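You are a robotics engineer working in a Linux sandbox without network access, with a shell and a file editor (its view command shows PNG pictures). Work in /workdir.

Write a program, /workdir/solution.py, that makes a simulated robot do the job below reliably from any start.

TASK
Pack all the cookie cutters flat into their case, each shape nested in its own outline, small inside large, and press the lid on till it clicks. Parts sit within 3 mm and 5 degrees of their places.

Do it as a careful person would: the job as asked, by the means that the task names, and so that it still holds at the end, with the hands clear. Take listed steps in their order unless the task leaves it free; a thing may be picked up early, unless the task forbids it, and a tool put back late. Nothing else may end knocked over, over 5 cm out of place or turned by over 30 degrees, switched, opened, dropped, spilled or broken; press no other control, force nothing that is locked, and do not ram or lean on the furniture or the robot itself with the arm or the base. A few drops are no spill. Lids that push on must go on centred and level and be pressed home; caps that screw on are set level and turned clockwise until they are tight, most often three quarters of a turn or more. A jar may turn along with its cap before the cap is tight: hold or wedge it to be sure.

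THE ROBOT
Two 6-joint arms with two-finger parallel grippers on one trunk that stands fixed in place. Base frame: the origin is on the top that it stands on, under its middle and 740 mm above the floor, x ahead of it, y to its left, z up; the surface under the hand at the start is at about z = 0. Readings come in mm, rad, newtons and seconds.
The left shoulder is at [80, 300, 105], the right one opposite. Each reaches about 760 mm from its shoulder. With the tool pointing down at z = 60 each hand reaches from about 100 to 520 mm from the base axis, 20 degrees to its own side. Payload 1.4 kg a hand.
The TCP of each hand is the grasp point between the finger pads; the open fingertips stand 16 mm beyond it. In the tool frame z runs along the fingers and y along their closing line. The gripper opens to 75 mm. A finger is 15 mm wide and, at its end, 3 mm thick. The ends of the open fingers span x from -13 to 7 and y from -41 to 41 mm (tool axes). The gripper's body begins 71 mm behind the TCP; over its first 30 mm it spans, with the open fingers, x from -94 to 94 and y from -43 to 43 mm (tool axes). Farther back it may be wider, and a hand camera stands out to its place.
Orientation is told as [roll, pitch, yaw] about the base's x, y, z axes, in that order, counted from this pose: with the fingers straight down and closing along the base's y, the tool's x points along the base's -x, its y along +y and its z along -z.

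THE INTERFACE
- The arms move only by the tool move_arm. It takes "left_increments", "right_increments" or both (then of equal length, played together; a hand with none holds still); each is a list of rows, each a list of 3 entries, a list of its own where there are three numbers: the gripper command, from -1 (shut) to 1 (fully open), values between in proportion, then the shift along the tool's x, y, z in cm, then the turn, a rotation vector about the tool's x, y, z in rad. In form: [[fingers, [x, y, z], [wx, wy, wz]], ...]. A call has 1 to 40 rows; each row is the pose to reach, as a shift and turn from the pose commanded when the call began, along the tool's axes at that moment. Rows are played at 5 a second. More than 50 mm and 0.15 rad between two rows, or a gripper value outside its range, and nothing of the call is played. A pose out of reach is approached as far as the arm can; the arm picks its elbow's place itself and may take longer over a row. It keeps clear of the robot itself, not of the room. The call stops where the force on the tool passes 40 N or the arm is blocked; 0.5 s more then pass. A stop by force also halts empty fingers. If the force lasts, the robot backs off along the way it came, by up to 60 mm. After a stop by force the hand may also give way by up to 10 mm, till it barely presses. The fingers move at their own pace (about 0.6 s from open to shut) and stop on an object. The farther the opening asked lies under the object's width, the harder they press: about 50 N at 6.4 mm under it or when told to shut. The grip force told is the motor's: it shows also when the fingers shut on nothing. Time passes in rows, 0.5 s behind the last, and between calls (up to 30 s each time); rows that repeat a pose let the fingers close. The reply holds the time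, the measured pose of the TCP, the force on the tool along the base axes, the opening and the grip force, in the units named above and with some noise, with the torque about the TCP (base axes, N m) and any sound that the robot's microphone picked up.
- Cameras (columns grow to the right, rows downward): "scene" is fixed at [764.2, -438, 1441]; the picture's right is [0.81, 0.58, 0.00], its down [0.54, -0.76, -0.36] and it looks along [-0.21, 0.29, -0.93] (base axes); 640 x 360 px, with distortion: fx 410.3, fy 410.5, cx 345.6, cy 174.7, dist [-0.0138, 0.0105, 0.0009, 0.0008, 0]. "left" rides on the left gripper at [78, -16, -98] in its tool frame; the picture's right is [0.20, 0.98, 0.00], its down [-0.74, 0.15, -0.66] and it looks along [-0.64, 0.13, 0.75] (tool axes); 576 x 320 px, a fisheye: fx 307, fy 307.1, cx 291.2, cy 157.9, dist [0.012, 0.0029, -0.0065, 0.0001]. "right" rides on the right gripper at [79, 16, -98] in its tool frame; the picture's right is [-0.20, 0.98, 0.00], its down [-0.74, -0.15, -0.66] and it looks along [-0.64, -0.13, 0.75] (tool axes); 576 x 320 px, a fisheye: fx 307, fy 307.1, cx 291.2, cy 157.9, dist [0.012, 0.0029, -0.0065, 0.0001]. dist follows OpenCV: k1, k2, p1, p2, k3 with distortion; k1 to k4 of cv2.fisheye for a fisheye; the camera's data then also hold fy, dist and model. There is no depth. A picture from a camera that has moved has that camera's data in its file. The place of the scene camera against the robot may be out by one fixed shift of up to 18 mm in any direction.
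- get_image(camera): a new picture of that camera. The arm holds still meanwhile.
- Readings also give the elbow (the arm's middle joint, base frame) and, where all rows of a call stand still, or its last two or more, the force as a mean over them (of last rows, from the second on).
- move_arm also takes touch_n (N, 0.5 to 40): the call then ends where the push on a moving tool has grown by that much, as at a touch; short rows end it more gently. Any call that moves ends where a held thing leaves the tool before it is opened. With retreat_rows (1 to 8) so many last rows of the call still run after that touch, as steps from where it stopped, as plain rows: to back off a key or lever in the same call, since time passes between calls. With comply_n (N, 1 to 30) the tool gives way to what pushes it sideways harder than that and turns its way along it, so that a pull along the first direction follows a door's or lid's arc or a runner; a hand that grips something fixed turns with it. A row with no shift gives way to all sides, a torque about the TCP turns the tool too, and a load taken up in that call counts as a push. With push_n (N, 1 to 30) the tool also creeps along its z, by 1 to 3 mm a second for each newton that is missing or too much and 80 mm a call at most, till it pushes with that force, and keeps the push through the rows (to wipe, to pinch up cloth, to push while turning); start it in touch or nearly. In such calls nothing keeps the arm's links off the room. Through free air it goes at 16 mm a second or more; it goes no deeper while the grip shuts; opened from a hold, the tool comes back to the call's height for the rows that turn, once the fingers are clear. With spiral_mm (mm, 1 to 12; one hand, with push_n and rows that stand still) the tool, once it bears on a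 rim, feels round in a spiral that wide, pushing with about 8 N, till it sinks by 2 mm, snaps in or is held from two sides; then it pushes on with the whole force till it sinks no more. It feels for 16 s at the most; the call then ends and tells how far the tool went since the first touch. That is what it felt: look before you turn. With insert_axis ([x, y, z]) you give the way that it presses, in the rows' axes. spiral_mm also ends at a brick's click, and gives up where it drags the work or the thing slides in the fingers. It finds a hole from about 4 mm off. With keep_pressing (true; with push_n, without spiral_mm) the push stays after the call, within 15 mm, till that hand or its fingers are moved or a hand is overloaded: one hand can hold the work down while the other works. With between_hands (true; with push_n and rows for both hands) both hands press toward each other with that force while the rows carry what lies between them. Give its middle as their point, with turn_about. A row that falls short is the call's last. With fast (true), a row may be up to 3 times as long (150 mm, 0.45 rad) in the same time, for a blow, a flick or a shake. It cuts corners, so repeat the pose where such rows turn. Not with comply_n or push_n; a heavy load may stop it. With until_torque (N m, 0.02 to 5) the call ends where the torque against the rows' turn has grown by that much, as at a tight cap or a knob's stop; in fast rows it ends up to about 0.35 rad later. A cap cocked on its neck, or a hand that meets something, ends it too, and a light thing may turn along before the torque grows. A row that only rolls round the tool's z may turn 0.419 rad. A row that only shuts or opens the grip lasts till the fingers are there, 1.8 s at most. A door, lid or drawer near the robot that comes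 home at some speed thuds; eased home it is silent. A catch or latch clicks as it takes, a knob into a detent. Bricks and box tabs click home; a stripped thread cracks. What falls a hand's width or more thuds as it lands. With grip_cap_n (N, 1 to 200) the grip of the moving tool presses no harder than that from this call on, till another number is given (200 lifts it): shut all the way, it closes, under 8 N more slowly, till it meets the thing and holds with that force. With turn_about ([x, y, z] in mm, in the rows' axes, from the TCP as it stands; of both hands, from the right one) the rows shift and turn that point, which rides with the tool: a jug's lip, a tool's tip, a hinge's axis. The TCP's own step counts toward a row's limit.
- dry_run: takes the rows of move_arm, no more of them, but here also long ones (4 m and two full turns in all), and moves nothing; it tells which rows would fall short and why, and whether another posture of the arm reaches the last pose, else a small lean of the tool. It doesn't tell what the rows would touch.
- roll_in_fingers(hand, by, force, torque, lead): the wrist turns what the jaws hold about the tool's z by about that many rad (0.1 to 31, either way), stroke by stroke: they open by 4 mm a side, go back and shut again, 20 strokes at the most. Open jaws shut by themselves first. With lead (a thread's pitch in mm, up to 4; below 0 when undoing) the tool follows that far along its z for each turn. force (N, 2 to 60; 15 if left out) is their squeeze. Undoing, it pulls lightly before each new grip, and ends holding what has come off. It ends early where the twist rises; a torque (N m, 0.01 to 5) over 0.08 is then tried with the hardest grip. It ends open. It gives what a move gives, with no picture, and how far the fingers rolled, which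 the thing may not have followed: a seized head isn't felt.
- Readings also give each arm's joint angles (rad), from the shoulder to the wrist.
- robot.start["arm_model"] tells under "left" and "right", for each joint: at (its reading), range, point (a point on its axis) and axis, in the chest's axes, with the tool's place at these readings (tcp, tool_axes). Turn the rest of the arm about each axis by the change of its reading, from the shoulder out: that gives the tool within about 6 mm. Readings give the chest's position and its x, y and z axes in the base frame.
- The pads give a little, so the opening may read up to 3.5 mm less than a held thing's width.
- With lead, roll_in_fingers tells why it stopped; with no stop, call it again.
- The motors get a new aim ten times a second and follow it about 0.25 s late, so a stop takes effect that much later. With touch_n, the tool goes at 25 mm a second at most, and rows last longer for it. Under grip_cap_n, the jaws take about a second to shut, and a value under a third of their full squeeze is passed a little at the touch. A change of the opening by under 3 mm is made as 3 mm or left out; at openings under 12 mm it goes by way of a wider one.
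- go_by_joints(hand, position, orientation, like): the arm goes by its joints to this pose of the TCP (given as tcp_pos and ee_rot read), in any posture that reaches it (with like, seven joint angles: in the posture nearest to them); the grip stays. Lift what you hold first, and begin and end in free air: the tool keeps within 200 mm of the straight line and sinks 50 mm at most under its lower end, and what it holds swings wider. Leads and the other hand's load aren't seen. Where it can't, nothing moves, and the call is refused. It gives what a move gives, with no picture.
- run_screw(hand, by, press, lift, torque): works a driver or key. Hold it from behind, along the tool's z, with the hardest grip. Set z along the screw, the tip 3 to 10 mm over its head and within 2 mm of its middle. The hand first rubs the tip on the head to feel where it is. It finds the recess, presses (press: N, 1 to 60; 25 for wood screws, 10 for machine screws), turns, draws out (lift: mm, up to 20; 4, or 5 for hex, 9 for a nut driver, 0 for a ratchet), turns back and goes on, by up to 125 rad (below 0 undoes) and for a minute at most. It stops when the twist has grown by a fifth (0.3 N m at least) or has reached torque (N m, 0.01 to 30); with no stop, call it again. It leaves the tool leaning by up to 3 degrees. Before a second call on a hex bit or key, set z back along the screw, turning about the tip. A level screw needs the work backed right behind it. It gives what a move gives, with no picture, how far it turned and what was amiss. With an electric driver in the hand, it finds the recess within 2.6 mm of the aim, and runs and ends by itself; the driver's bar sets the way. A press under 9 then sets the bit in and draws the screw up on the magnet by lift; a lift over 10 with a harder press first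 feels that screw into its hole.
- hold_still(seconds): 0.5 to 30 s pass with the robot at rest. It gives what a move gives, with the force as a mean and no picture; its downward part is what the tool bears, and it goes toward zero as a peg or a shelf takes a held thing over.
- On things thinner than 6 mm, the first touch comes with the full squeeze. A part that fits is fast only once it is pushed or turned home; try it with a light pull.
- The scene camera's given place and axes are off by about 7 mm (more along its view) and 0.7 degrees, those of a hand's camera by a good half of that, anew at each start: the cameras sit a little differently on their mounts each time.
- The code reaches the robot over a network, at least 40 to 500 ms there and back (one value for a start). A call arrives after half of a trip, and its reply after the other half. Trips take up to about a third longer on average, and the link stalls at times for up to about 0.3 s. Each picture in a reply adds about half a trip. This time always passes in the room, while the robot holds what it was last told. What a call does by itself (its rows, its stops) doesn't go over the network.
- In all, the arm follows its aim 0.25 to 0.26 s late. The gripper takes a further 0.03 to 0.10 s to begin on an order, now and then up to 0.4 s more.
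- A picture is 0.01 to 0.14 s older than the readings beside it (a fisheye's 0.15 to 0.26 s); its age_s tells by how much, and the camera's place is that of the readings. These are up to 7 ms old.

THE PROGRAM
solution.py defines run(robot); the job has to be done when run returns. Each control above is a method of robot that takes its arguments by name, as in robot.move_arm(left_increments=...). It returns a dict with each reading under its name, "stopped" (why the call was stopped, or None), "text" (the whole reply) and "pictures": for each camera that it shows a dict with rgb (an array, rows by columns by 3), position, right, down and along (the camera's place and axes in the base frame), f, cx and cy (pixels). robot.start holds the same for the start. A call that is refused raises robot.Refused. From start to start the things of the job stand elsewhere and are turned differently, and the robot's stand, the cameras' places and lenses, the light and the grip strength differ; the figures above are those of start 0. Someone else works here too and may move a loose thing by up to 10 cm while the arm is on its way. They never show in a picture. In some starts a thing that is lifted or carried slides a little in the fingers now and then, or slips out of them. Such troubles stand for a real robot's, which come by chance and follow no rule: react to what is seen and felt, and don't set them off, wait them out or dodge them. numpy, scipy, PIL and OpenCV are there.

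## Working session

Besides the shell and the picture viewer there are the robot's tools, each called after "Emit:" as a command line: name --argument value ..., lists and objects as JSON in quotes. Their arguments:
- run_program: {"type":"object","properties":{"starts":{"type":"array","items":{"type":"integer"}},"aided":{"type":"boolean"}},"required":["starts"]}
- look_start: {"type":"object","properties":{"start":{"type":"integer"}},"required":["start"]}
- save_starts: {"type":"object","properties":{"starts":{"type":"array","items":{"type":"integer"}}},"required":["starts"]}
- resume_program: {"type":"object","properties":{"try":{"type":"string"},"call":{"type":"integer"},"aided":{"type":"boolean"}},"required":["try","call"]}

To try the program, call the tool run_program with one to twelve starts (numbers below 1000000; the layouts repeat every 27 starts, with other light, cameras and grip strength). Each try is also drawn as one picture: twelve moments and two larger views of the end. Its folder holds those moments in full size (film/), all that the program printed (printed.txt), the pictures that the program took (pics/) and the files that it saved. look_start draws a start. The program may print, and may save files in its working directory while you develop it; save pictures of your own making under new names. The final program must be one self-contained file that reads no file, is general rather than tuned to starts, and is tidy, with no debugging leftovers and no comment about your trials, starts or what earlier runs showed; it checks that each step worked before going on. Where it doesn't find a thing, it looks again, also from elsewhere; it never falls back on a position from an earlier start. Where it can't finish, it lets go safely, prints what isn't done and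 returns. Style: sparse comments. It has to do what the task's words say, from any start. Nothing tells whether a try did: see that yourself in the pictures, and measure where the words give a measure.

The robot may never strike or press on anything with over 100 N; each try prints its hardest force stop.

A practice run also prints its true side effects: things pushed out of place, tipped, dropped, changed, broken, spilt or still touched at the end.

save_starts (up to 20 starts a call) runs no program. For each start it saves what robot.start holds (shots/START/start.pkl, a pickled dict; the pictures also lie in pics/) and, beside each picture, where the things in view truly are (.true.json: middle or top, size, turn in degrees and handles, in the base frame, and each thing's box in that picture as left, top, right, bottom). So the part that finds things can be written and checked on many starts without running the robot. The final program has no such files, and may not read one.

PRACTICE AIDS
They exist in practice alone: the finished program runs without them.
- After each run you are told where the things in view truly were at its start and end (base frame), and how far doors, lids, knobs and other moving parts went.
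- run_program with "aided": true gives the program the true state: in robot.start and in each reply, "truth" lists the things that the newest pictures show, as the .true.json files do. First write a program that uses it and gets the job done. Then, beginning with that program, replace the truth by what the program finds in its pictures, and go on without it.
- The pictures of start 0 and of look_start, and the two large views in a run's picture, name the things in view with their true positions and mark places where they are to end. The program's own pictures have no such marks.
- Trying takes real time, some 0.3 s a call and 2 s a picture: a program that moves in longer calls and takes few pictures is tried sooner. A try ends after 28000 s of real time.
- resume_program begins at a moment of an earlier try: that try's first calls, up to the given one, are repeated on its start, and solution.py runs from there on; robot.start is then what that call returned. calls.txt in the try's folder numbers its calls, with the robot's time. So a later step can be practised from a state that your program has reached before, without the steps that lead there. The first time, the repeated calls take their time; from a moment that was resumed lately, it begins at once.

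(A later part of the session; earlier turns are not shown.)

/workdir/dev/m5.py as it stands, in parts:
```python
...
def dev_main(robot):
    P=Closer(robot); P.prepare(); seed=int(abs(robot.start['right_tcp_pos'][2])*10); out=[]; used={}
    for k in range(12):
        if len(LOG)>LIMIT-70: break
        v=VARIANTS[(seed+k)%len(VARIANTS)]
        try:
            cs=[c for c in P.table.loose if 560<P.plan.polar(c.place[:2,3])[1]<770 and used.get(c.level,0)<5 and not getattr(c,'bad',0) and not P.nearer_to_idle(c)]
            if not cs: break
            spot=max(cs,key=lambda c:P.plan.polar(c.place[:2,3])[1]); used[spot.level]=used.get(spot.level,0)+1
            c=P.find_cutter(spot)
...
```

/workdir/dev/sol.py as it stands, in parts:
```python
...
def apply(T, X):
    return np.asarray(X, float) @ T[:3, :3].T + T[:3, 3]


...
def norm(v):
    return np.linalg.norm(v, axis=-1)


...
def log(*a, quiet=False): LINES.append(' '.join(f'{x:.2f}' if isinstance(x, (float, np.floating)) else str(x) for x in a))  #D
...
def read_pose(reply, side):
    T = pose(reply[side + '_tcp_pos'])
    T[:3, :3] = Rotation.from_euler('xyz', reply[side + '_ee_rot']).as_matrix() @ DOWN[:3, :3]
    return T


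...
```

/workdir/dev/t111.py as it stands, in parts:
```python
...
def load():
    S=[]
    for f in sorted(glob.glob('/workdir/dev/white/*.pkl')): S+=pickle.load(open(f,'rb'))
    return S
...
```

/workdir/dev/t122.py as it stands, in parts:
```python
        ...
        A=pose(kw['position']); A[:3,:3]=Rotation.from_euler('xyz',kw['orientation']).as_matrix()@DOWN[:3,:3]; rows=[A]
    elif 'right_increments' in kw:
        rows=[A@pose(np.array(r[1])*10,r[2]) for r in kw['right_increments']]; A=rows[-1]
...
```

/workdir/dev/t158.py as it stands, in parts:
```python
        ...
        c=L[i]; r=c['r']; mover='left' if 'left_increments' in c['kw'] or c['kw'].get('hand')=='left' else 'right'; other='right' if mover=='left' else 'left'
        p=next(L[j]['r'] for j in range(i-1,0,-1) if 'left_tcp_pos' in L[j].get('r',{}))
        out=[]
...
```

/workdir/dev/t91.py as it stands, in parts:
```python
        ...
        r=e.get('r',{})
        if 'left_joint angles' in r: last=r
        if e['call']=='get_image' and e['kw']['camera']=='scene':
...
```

View /workdir/runs/072_start424/film.png

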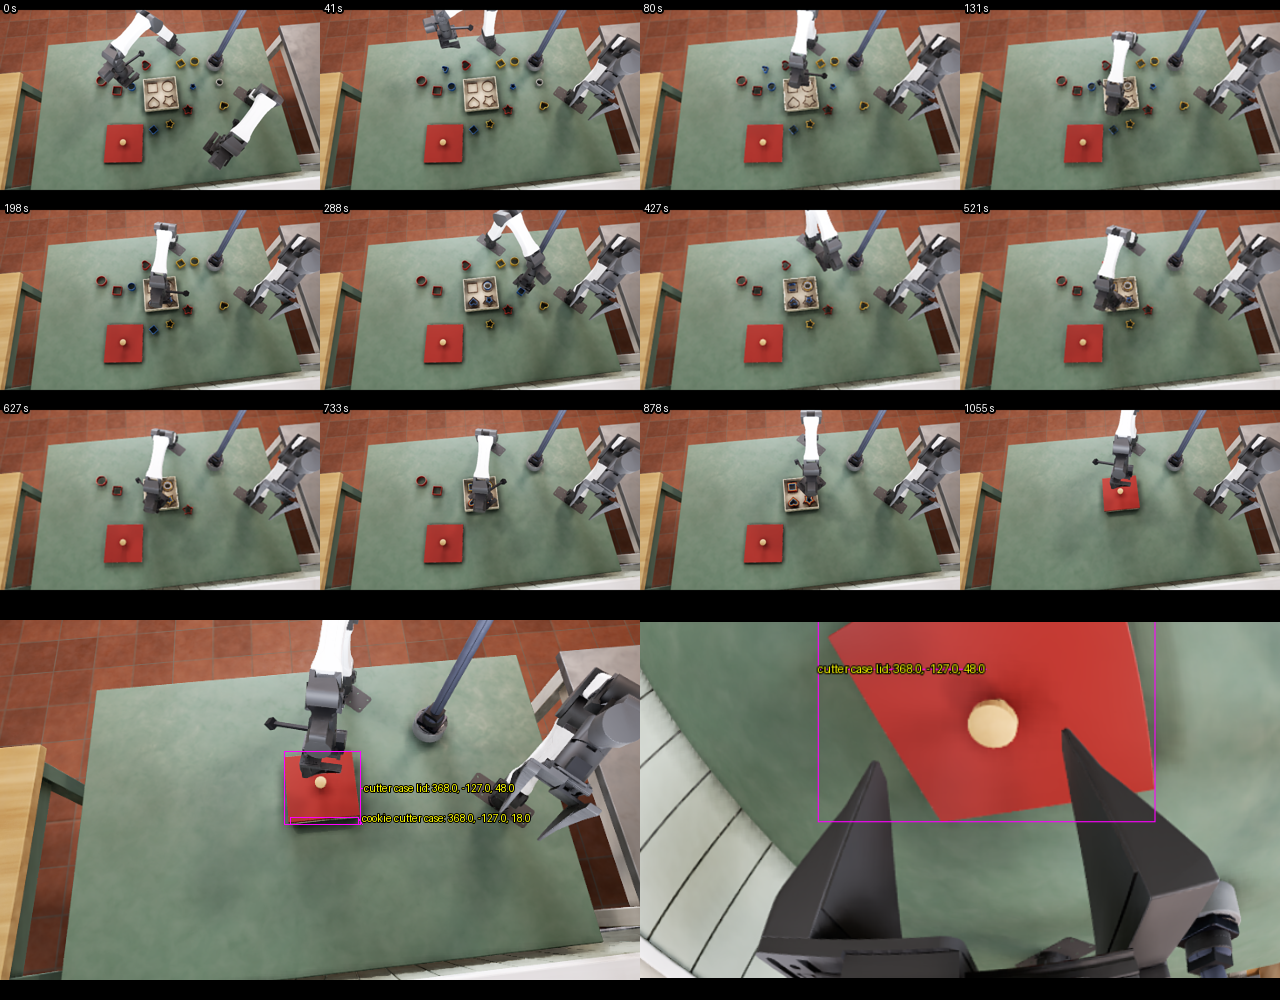

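```bash
cd /workdir/dev; cat > t162.py <<'E'
import pickle,numpy as np
from sol import *
st,L=pickle.load(open('../runs/072_start424/log.pkl','rb'))
for i in range(194,200):
    c=L[i]; r=c.get('r',{})
    print(i,c['call'],{k:(len(v) if hasattr(v,'__len__') else v) for k,v in c['kw'].items()},r.get('left_joint angles'),r.get('time_s'))
T=read_pose(L[195]['r'],'right')
for row in L[198]['kw']['right_increments']:
    S=T@np.block([[Rotation.from_rotvec(row[2]).as_matrix(),np.array(row[1])[:,None]*10],[np.array([[0,0,0,1.]])]])
    print(S[:3,3].round(),apply(S,[79,16,-98]).round(),apply(S,[-94,0,-90]).round())
prev=None
for i,c in enumerate(L):
    r=c.get('r',{})
    if 'left_tcp_pos' in r:
        if prev is not None and np.linalg.norm(np.subtract(prev,r['left_tcp_pos']))>.45: print(i,r['left_tcp_pos'],r['right_tcp_pos'])
        prev=r['left_tcp_pos']
E
python3 t162.py
```

```text
194 move_arm {'right_increments': 1, 'grip_cap_n': 18.0} [-0.016, -0.487, 0.0, 1.281, 1.129, 1.555, -0.009] 304.3
195 move_arm {'right_increments': 6} [-0.016, -0.487, 0.0, 1.281, 1.129, 1.555, -0.009] 306.5
196 get_image {'camera': 5} None None
197 dry_run {'right_increments': 27} None None
198 move_arm {'right_increments': 24} [-0.009, -0.487, 0.0, 1.281, 1.129, 1.56, -0.009] 313.6
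199 move_arm {'right_increments': 2} [-0.009, -0.487, 0.0, 1.283, 1.129, 1.56, -0.009] 314.8
[214.  43.  77.] [189. -36. 174.] [219. 136. 168.]
[225.  32.  75.] [192. -43. 172.] [241. 124. 166.]
[237.  22.  75.] [195. -49. 172.] [263. 111. 166.]
[247.  11.  75.] [198. -54. 172.] [284.  97. 166.]
[258.   0.  75.] [202. -59. 172.] [304.  81. 166.]
[267. -11.  75.] [205. -63. 172.] [323.  64. 165.]
[276. -21.  75.] [209. -67. 172.] [341.  46. 165.]
[285. -32.  75.] [213. -70. 172.] [357.  28. 165.]
[294. -44.  75.] [218. -73. 173.] [372.   8. 165.]
[302. -55.  75.] [223. -75. 173.] [386. -13. 165.]
[309. -66.  75.] [229. -78. 173.] [398. -34. 165.]
[316. -78.  75.] [236. -80. 173.] [408. -56. 165.]
[323. -89.  75.] [244. -82. 174.] [417. -78. 164.]
[ 330. -101.   75.] [252. -85. 174.] [ 425. -101.  164.]
[ 336. -113.   75.] [260. -88. 174.] [ 430. -124.  164.]
[ 342. -125.   75.] [270. -92. 174.] [ 435. -146.  164.]
[ 347. -137.   75.] [280. -96. 175.] [ 437. -169.  163.]
[ 353. -149.   75.] [ 290. -101.  175.] [ 438. -192.  163.]
[ 357. -162.   75.] [ 301. -107.  175.] [ 438. -214.  163.]
[ 362. -175.   75.] [ 313. -114.  176.] [ 436. -236.  163.]
[ 366. -188.   76.] [ 324. -122.  176.] [ 433. -257.  163.]
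[ 366. -188.   76.] [ 324. -122.  176.] [ 433. -257.  163.]
[ 366. -188.   76.] [ 324. -122.  176.] [ 433. -257.  163.]
[ 364. -188.   57.] [ 327. -122.  158.] [ 435. -257.  141.]
1 [268.5, 300.1, 113.5] [398.3, -293.7, 122.1]
6 [299.8, 301.1, 421.5] [267.7, -300.2, 113.6]
12 [299.4, 301.3, 422.8] [387.1, -133.5, 98.1]
16 [299.5, 301.5, 423.3] [345.6, -123.7, 96.4]
26 [299.2, 301.9, 424.1] [139.8, -103.8, 121.9]
34 [299.2, 301.8, 424.9] [81.7, 108.6, 70.8]
61 [299.1, 302.0, 426.2] [362.5, -422.6, 84.4]
198 [299.6, 300.6, 428.6] [365.3, -186.7, 71.5]
306 [299.8, 300.6, 428.2] [173.1, 174.8, 81.1]
```

```bash
cd /workdir; python3 dev/strip.py; wc solution.py; sed -n 1,480p solution.py
```

```text
2556 lines; >120: 28 longest 135
  2556  16121 128734 solution.py
"""Packs nested cookie cutters into their case and presses the lid on.

Lengths are in mm, angles in rad. Poses are 4x4 matrices.
"""
import functools
import itertools

import cv2
import numpy as np
from scipy.spatial.transform import Rotation

PI = np.pi
UP = np.array([0., 0., 1.])


class Trouble(Exception):
    """A step did not work."""


# ---------------------------------------------------------------- geometry

def pose(p=(0, 0, 0), turn=(0, 0, 0)):
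    T = np.eye(4)
    T[:3, :3] = cv2.Rodrigues(np.array(turn, float))[0]
    T[:3, 3] = p
    return T


def flat(x, y, yaw=0., z=0.):
    return pose((x, y, z), (0, 0, yaw))


def inv(T):
    out = np.eye(4)
    out[:3, :3] = T[:3, :3].T
    out[:3, 3] = -T[:3, 3] @ T[:3, :3]
    return out


def apply(T, X):
    return np.asarray(X, float) @ T[:3, :3].T + T[:3, 3]


def turn_of(T):
    return Rotation.from_matrix(T[:3, :3]).as_rotvec()


def twist(T):
    return np.r_[T[:3, 3], turn_of(T)]


def yaw_of(T):
    return np.arctan2(T[1, 0] - T[0, 1], T[0, 0] + T[1, 1])


def tilt_of(T):
    return np.arccos(np.clip(T[2, 2], -1, 1))


def levelled(T, z=0.):
    return flat(T[0, 3], T[1, 3], yaw_of(T), z)


def raised(T, dz):
    return pose((0, 0, dz)) @ T


def gap(A, B):
    """Distance and angle between two poses."""
    d = twist(inv(A) @ B)
    return norm(d[:3]), norm(d[3:])


def blend(A, B, s):
    T = A @ pose(turn=s * turn_of(inv(A) @ B))
    T[:3, 3] = A[:3, 3] + s * (B[:3, 3] - A[:3, 3])
    return T


def wrap(a, period=2 * PI):
    return (a + period / 2) % period - period / 2


def norm(v):
    return np.linalg.norm(v, axis=-1)


def unit(v):
    return v / (norm(v)[..., None] + 1e-12)


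def unit_at(angle):
    return np.array([np.cos(angle), np.sin(angle)])


def dot(a, b):
    return (a * b).sum(-1)


def ramp(v, low, high):
    return np.clip((v - low) / (high - low), 0, 1)


def circle(radius, count=24):
    a = np.arange(count) * 2 * PI / count
    return radius * np.c_[np.cos(a), np.sin(a)]


def square(half):
    return half * np.array([[1., 1], [-1, 1], [-1, -1], [1, -1]])


def dense(P, count):
    """A polygon with that many points on each side."""
    return np.vstack([P + s * (np.roll(P, -1, 0) - P) for s in np.arange(count) / count])


def grown(P, d):
    """A counter-clockwise polygon with its sides moved outward by d."""
    n = unit(np.roll(P, -1, 0) - P)[:, ::-1] * [1, -1]
    m = np.roll(n, 1, 0)
    return P + d * (n + m) / (1 + dot(n, m))[:, None]


# ---------------------------------------------------------------- the parts

WALL, HEIGHT, NEST_STEP = 2., 22., 3.5
CASE_HALF, CASE_FOOT, CASE_FLOOR, CASE_RIDGE, CASE_RIM = 95.6, 4.2, 8., 13., 34.6
LID_HALF, LID_TOP, KNOB_RADIUS, KNOB_FOOT, KNOB_TOP = 100., 13.5, 16.2, 34., 42.
COLOURS = ('red', 'yellow', 'blue', 'white')
SIZES = ('large', 'medium', 'small', 'tiny')
POCKETS = {'star': (-45., 45.), 'heart': (45., 45.), 'round': (-45., -45.), 'square': (45., -45.)}
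SYMMETRY = {'star': 5, 'heart': 1, 'round': 24, 'square': 4}


def large_outline(shape):
    if shape == 'star':
        return circle(31.7, 10)[:, ::-1] * [-1, 1] * np.tile([1, .6], 5)[:, None]
    if shape == 'heart':
        a = np.linspace(-PI / 4, 3 * PI / 4, 8)
        lobe = 17.26 * np.c_[np.cos(a), np.sin(a)] + [12.3, 9.66]
        return np.vstack([[0, -27.04], lobe, lobe[-2::-1] * [-1, 1]])
    return circle(29.95) if shape == 'round' else square(25.5)


def outline_of(shape, level):
    return grown(large_outline(shape), -NEST_STEP * level)


def likeness(rgb, colour):
    """How surely pixels are of a colour, from 0 to 1."""
    r, g, b = np.moveaxis(rgb, -1, 0)
    if colour == 'red':
        return ramp((r - g - .7 * np.abs(g - b)) / (r + 15), .2, .36)
    if colour == 'yellow':
        return ramp((np.minimum(g, .95 * r) - b - 2 * np.maximum(g - r, 0)) / (r + 15), .17, .3)
    if colour == 'blue':
        return ramp((b - (r + g) / 2) / (b + 15), .16, .3)
    return ramp((r + b - 1.9 * g) / (g + 15), -.12, 0) * ramp(g, 70, 130)


HUE = {'red': (1, -.6, -.6), 'yellow': (.5, .5, -1.2), 'blue': (-1.2, 0, 1),
       'white': (.5, 0, .5), 'brown': (-.33, -.33, -.33), 'wood': (0, .7, .3)}


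class Body:
    """Upright walls, with sample points on the edges that a picture can show.

    A ring is (outline, wall, foot, top, colour, kind). The top of a 'thin'
    ring shows as one bright band; 'ridge' and 'box' rings show as outlines
    against what lies behind them, a box only on its outside.
    """

    def __init__(self, rings, spacing=2.5):
        rows, walls = [], []

        def along(P):
            e = np.roll(P, -1, 0) - P
            length = norm(e)
            count = np.maximum(1, np.round((length - 1.5) / spacing).astype(int))
            i = np.repeat(np.arange(len(P)), count)
            f = np.concatenate([(np.arange(k) + .5) / k - .5 for k in count])
            t = unit(e)[i]
            p = P[i] + e[i] / 2 + t * (f * np.maximum(length[i] - 1.5, 0))[:, None]
            return p, t, t[:, ::-1] * [1, -1]

        def add(p, z, tangent, face, other, width=0.):
            zero = np.zeros((len(p), 1))
            vectors = [np.c_[v, zero] if v.ndim == 2 else zero + v for v in (tangent, face, other)]
            rows.append(np.c_[p, zero + z, np.hstack(vectors), zero + width, zero + HUE[colour]])

        for outline, wall, foot, top, colour, kind in rings:
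            if kind == 'thin':
                p, t, n = along(grown(outline, -wall / 2))
                add(p, top, t, n, UP, wall)
                self.colour = colour
            for P, side in ((outline, 1), (grown(outline, -wall), -1)):
                walls.append(np.c_[P, np.roll(P, -1, 0) - P, np.tile([foot, top], (len(P), 1))])
                if kind == 'box' and side < 0:
                    continue
                p, t, n = along(P)
                add(p, foot, t, side * n, -UP)
                if kind != 'thin':
                    add(p, top, t, side * n, UP)
                if side > 0:
                    n = unit(np.roll(P, -1, 0) - P)[:, ::-1] * [1, -1]
                    for z in np.arange(foot + 3, top - 3, 3.2):
                        add(P, z, UP, n, np.roll(n, 1, 0))
        rows = np.vstack(rows)
        self.points, self.tangent, self.face, self.other = np.split(rows[:, :12], 4, axis=1)
        self.width, self.hue = rows[:, 12], rows[:, 13:]
        self.start, self.run, self.span = np.split(np.vstack(walls), 3, axis=1)

    def hides(self, eye, X, beyond):
        """Whether a wall cuts the sight lines from eye to X, up to that share of their length."""
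        D, w, e = X - eye, self.start - eye[:2], self.run
        det = np.outer(D[:, 0], e[:, 1]) - np.outer(D[:, 1], e[:, 0]) + 1e-9
        t = (w[:, 0] * e[:, 1] - w[:, 1] * e[:, 0]) / det
        u = (np.outer(D[:, 1], w[:, 0]) - np.outer(D[:, 0], w[:, 1])) / det
        z = eye[2] + t * D[:, 2:]
        return ((u >= 0) & (u <= 1) & (t > 0) & (t < beyond)
                & (z > self.span[:, 0]) & (z < self.span[:, 1])).any(1)

    def visible(self, eye):
        """The samples that show from eye, and the way out of the body across each."""
        V = eye - self.points
        i = np.flatnonzero(((dot(V, self.face) > 0) != (dot(V, self.other) > 0)) | (self.width > 0))
        band, X = self.width[i] > 0, self.points[i]
        out = unit(np.cross(self.tangent[i], V[i]))
        out *= np.sign(dot(out, self.face[i] + self.other[i] * ~band[:, None]))[:, None]
        ok = np.empty(len(i), bool)
        ok[band] = ~self.hides(eye, X[band], .995)
        ok[~band] = ~self.hides(eye, (X + .7 * out)[~band], 2) & ~self.hides(eye, X[~band], .97)
        return i[ok], out[ok]


@functools.lru_cache(None)
def case_body():
    rings = [(grown(large_outline(shape), 5.15) + at, 3.7, CASE_FLOOR, CASE_RIDGE, 'brown', 'ridge')
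             for shape, at in POCKETS.items()]
    body = Body(rings + [(square(CASE_HALF), 3., CASE_FOOT, CASE_RIM, 'white', 'box')], 3.5)
    body.points[body.points[:, 2] == CASE_FOOT, :2] *= 1.006
    return body


class LidBody(Body):
    def hides(self, eye, X, beyond):
        t = (LID_TOP - eye[2]) / (X[:, 2] - eye[2])
        hit = eye + t[:, None] * (X - eye)
        return super().hides(eye, X, beyond) | (t > 0) & (t < min(beyond, .99)) & (np.abs(hit[:, :2]).max(1) < LID_HALF)


@functools.lru_cache(None)
def lid_body():
    return LidBody([(square(LID_HALF), LID_HALF - 1, 0., LID_TOP, 'red', 'box'),
                    (circle(KNOB_RADIUS), KNOB_RADIUS - 1, KNOB_FOOT, KNOB_TOP, 'wood', 'box')], 3.5)


@functools.lru_cache(None)
def cutter_body(shape, level):
    return Body([(outline_of(shape, level), WALL, 0., HEIGHT, COLOURS[level], 'thin')], 2.)


# ---------------------------------------------------------------- pictures

BLUR, PALM_ROW = 1.15, 270


class View:
    """A picture with its camera. Poses of things are told in the camera's frame."""

    def __init__(self, picture):
        self.rgb = np.asarray(picture['rgb'], np.float32)
        self.size = np.array(self.rgb.shape[1::-1])
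        self.focal = np.array([picture['f'], picture.get('fy', picture['f'])])
        self.centre = np.array([picture['cx'], picture['cy']])
        self.dist = np.r_[picture.get('dist', []), np.zeros(5)]
        self.fisheye = picture.get('model') == 'fisheye'
        u, _, vt = np.linalg.svd(np.array([picture[k] for k in ('right', 'down', 'along')]).T)
        self.told = pose(picture['position'])
        self.told[:3, :3] = u @ vt
        self.blocked = np.zeros(self.rgb.shape[:2], np.float32)
        self.mount, self.slot = np.eye(4), 0.

    def pixel(self, X):
        k = self.dist
        if self.fisheye:
            r = norm(X[..., :2]) + 1e-9
            a = np.arctan2(r, X[..., 2])
            s = np.minimum(a * a, 2.)
            a = a * (1 + s * (k[0] + s * (k[1] + s * (k[2] + s * k[3]))))
            return X[..., :2] * (a / r)[..., None] * self.focal + self.centre
        x, y = X[..., 0] / X[..., 2], X[..., 1] / X[..., 2]
        s = x * x + y * y
        g = 1 + s * (k[0] + s * (k[1] + s * k[4]))
        return np.stack([x * g + 2 * k[2] * x * y + k[3] * (s + 2 * x * x),
                         y * g + 2 * k[3] * x * y + k[2] * (s + 2 * y * y)], -1) * self.focal + self.centre

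    def ray(self, uv):
        m = (np.asarray(uv, float) - self.centre) / self.focal
        for _ in range(6):
            r = norm(m)[..., None] + 1e-9
            X = np.concatenate([m * np.sin(r) / r, np.cos(r)] if self.fisheye else [m, r * 0 + 1], -1)
            m = m + (uv - self.pixel(X)) / self.focal
        return unit(X)

    def on_plane(self, camera, uv, z):
        d = self.ray(uv) @ camera[:3, :3].T
        return camera[:3, 3] + d * (z - camera[2, 3]) / np.minimum(d[..., 2:], -1e-3)

    def inside(self, uv, margin=0):
        return ((uv > margin) & (uv < self.size - 1 - margin)).all(-1)

    def paint(self, solids, corner=(0, 0), size=None, zoom=1):
        """Mask of convex solids, each given by its corners."""
        mask = np.zeros(np.array(self.size if size is None else size)[::-1] * zoom, np.uint8)
        for uv in ((self.pixel(np.asarray(solids)) - corner + .5) * zoom - .5) * 16:
            cv2.fillConvexPoly(mask, cv2.convexHull(uv.round().astype(np.int32)), 1, cv2.LINE_8, 4)
        return mask

    def samples(self, body, T, others=()):
        """The body's edge samples in open view: numbers, pixels and outward normals."""
        i, out = body.visible(inv(T)[:3, 3])
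        X = apply(T, body.points[i])
        uv = self.pixel(X)
        n = unit(self.pixel(X + .1 * body.tangent[i] @ T[:3, :3].T) - uv)[:, ::-1] * [1, -1]
        out = out @ T[:3, :3].T
        n *= np.sign(dot(self.pixel(X + .1 * out) - uv, n))[:, None]
        ok = self.inside(uv, 4)
        between_fingers = (np.abs(apply(self.mount, X)[:, 1]) < self.slot) & (uv[:, 1] < PALM_ROW)
        ok[ok] = between_fingers[ok] | (self.blocked[tuple(uv[ok, ::-1].round().astype(int).T)] == 0)
        for other, place in others:
            back = inv(place)
            for side in (-1.3, 1.3):
                ok[ok] = ~other.hides(back[:3, 3], apply(back, (X + side * out)[ok]), .99)
        return i[ok], uv[ok], n[ok]

    def edges(self, body, T, reach, others=(), glossy=False):
        """Seeks each sample's edge along its normal, up to reach pixels away."""
        i, uv, n = self.samples(body, T, others)
        if len(i) < 8:
            return i[:0], uv[:0], n[:0], len(i)
        band = body.width[i] > 0
        side = apply(T, body.points[i] + body.face[i] * body.width[i, None] / 2)
        half = np.where(band, np.maximum(np.abs(dot(self.pixel(side) - uv, n)), .9), 0)
        shifts = np.arange(-reach - .5, reach + .51, .5)
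        steps = np.arange(-reach - 7, reach + 7.01, .5)
        line = uv[:, None] + steps[:, None] * n[:, None]
        across = (n[:, ::-1] * [1, -1])[:, None]
        profile = sum(cv2.remap(self.rgb, (line + k * across).astype(np.float32), None, cv2.INTER_CUBIC,
                                borderMode=cv2.BORDER_REPLICATE) for k in (-1, 0, 1)) / 3
        slope = np.gradient(profile, .5, axis=1)
        x = (steps - shifts[:, None]).astype(np.float32)
        outer, inner = (np.exp(-.5 * ((x - h[:, None, None].astype(np.float32)) / BLUR) ** 2) @ slope / 2
                        for h in (half, -half))
        overlap = np.exp(-(np.maximum(half, .9) / BLUR) ** 2)[:, None]
        power = dot(outer, outer)
        both = (power + dot(inner, inner) - 2 * overlap * dot(outer, inner)) / (1 - overlap ** 2)
        power = np.where(band[:, None], both, power)
        gate = ramp(-dot(outer, body.hue[i][:, None]) / np.sqrt(power + 1), 0, .33)
        if band.any():
            middle = profile[band, 13:-13]
            bright = likeness(middle, body.colour) * middle.max(-1)
            gate[band] = (bright / np.maximum(bright.max(1, keepdims=True), 50)) ** 3
            if glossy:
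                pale, k = profile[band].min(-1), np.arange(13, len(steps) - 13)
                aside = np.minimum(2 * half[band] + 4, 13).astype(int)[:, None]
                glare = pale[:, k] - np.maximum(*(np.take_along_axis(pale, k + way * aside, 1) for way in (-1, 1)))
                gate[band] = np.maximum(gate[band], .8 * ramp(glare, 15, 45) * ramp(pale[:, k], 90, 140))
                if body.colour == 'white':  # it may be darker than what lies behind it
                    gate = np.maximum(gate, .6)
        peak = (power[:, 1:-1] >= power[:, :-2]) & (power[:, 1:-1] > power[:, 2:])
        score = peak * (np.sqrt(power) * gate * np.exp(-.5 * (shifts / reach) ** 2))[:, 1:-1]
        j, k = score.argmax(1) + 1, np.arange(len(i))
        a, b, c = power[k, j - 1], power[k, j], power[k, j + 1]
        shift = shifts[j] + np.clip(.25 * (a - c) / (a - 2 * b + c - 1e-6), -.5, .5)
        ok = score.max(1) > 6
        return i[ok], (uv + shift[:, None] * n)[ok], n[ok], len(i)

    def fit(self, body, T, spread, reaches=(6, 4, 3, 2, 2), others=()):
        """Fits the body's pose to its edges, starting from T, which is good to spread in its own axes."""
        fit = self.fit_edges(body, T, spread, reaches, others, False)
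        if fit.share < .85 and body.width.any():
            glossy = self.fit_edges(body, T, spread, reaches, others, True)
            return glossy if glossy.share > fit.share + .04 else fit
        return fit

    def fit_edges(self, body, T, spread, reaches, others, glossy):
        start, prior = T, np.diag(1 / np.array(spread, float) ** 2)
        for reach in reaches:
            i, uv, n, count = self.edges(body, T, reach, others, glossy)
            if len(i) < 8:
                return Fit(start, 0., 0, prior)
            P = body.points[i]
            for _ in range(3):
                miss = dot(self.pixel(apply(T, P)) - uv, n)
                G = (dot(self.pixel(apply(T, P + .01 * np.eye(3)[:, None])) - uv, n) - miss).T / .01
                J = np.c_[G, np.cross(P, G)]
                weight = 1 / ((reach / 5) ** 2 + miss ** 2) / 2
                H = (J.T * weight) @ J + prior
                d = -np.linalg.solve(H, J.T @ (weight * miss) + prior @ twist(inv(start) @ T))
                T = T @ pose(d[:3], d[3:])
        good = int((np.abs(miss) < .7).sum())
        return Fit(T, good / count, good, H)

    def slide(self, body, T, reach, others=()):
        """T swung about the camera to where the body's outline meets most edges."""
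        i, uv, n = self.samples(body, T, others)
        keep = (body.width[i] == 0) | (dot(inv(T)[:3, 3] - body.points[i], body.face[i]) < 0)
        i, uv, n = i[keep], uv[keep], n[keep]
        span = np.arange(-reach, reach + 1, 2.)
        grid = np.stack(np.meshgrid(span, span), -1).reshape(-1, 2)
        score = np.zeros(len(grid))
        for hue in np.unique(body.hue[i], axis=0):
            k = (body.hue[i] == hue).all(1)
            plane = cv2.GaussianBlur(self.rgb @ -hue.astype(np.float32), (0, 0), 2)
            slope = np.dstack(np.gradient(plane)[::-1]) * (1 - self.blocked[..., None])
            seen = cv2.remap(slope, (uv[k][:, None] + grid).astype(np.float32), None, cv2.INTER_LINEAR)
            score += np.clip(dot(seen, n[k][:, None]), -8, 8).sum(0)
        middle = uv.mean(0) if len(uv) else self.centre
        return pose(turn=np.cross(self.ray(middle), self.ray(middle + grid[score.argmax()]))) @ T

    def guess_cutters(self, camera, level, shapes, near, radius, foot, covers):
        """Shapes and poses whose silhouettes match the level's colour around a point, the best first."""
        scale, half = 1.5, 48
        span = np.arange(-radius // scale - half, radius // scale + half + 1) * scale
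        grid = near + np.stack(np.meshgrid(span, span), -1)
        X = apply(inv(camera), np.dstack([grid, grid[..., 0] * 0 + foot + HEIGHT]))
        uv = self.pixel(X).astype(np.float32)
        shown = self.inside(uv) & (cv2.remap(self.blocked, uv, None, cv2.INTER_NEAREST) == 0) & ~covers(grid)
        ink = (likeness(cv2.remap(self.rgb, uv, None, cv2.INTER_LINEAR), COLOURS[level]) * shown).astype(np.float32)
        balance = np.float32(1.5 * ink - .5 * shown)
        aside = norm(grid - near)[half:-half, half:-half] / radius
        shrink, middle = HEIGHT / (camera[2, 3] - foot), near
        for _ in range(2):
            guesses = []
            for shape in shapes:
                for yaw in np.arange(0, 2 * PI / SYMMETRY[shape] - .01, PI / 12):
                    top = grown(outline_of(shape, level), -1) @ flat(0, 0, yaw)[:2, :2].T
                    rings = [top + s * shrink * (camera[:2, 3] - middle - top) for s in np.linspace(0, 1, 14)]
                    rings = [np.int32((ring / scale + half) * 16) for ring in rings]
                    mask = cv2.polylines(np.zeros((2 * half + 1,) * 2, np.uint8), rings, True, 1, 2, shift=4)
                    halo = np.float32(cv2.dilate(mask, np.ones((11, 11), np.uint8)) - mask)
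                    score = (cv2.matchTemplate(balance, np.float32(mask), cv2.TM_CCORR)
                             - cv2.matchTemplate(ink, halo, cv2.TM_CCORR)) / mask.sum() - .15 * aside
                    at = grid[half:-half, half:-half].reshape(-1, 2)[score.argmax()]
                    guesses.append((score.max(), shape, flat(*at, yaw, foot)))
            guesses.sort(key=lambda guess: -guess[0])
            middle = guesses[0][2][:2, 3]
        return [guess[1:] for guess in guesses if guess[0] > max(.1, guesses[0][0] - .25)]

    def guess_leaning(self, camera, level, shapes, near, radius, foot):
        """The same for a cutter that leans on something or lies on its side, going by its patch of colour."""
        ink, clear = np.uint8(likeness(self.rgb, COLOURS[level]) > .4), np.uint8(self.blocked == 0)
        _, labels, stats, middles = cv2.connectedComponentsWithStats(cv2.dilate(ink, None))
        aside = norm(self.on_plane(camera, middles, foot + HEIGHT)[:, :2] - near) + 1e4 / stats[:, 4]
        aside[0] = radius + 30
        if not aside.argmin():
            return []
        patch, middle, guesses = ink * (labels == aside.argmin()), middles[aside.argmin()], []
        turns = np.vstack([circle(.3, 6), circle(.6, 12), circle(.9, 14), circle(PI / 2, 24)])
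        for shape, turn in itertools.product(shapes, turns):
            P = grown(outline_of(shape, level), -1)
            walls = np.stack([np.c_[np.roll(P, k, 0), np.full(len(P), z)] for k in (0, 1) for z in (0, HEIGHT)], 1)
            for yaw in np.arange(0, 2 * PI / SYMMETRY[shape] - .01, PI / 10):
                T = pose(turn=np.r_[turn, 0]) @ flat(0, 0, yaw, -HEIGHT / 2)
                z, at = foot - apply(T, walls)[..., 2].min(), middle
                for _ in range(2):
                    place = pose(self.on_plane(camera, at, z)) @ T
                    mask = cv2.dilate(self.paint(apply(inv(camera) @ place, walls)), None) & clear
                    sums = cv2.moments(mask)
                    at = at + middle - np.array([sums['m10'], sums['m01']]) / max(sums['m00'], 1)
                guesses.append((np.count_nonzero(mask & patch) / np.count_nonzero(mask | patch), shape, place))
        return [guess[1:] for guess in sorted(guesses, key=lambda guess: -guess[0])]


class Fit:
    def __init__(self, place, share, count, information):
        self.place, self.share, self.count, self.information = place, share, count, information
```

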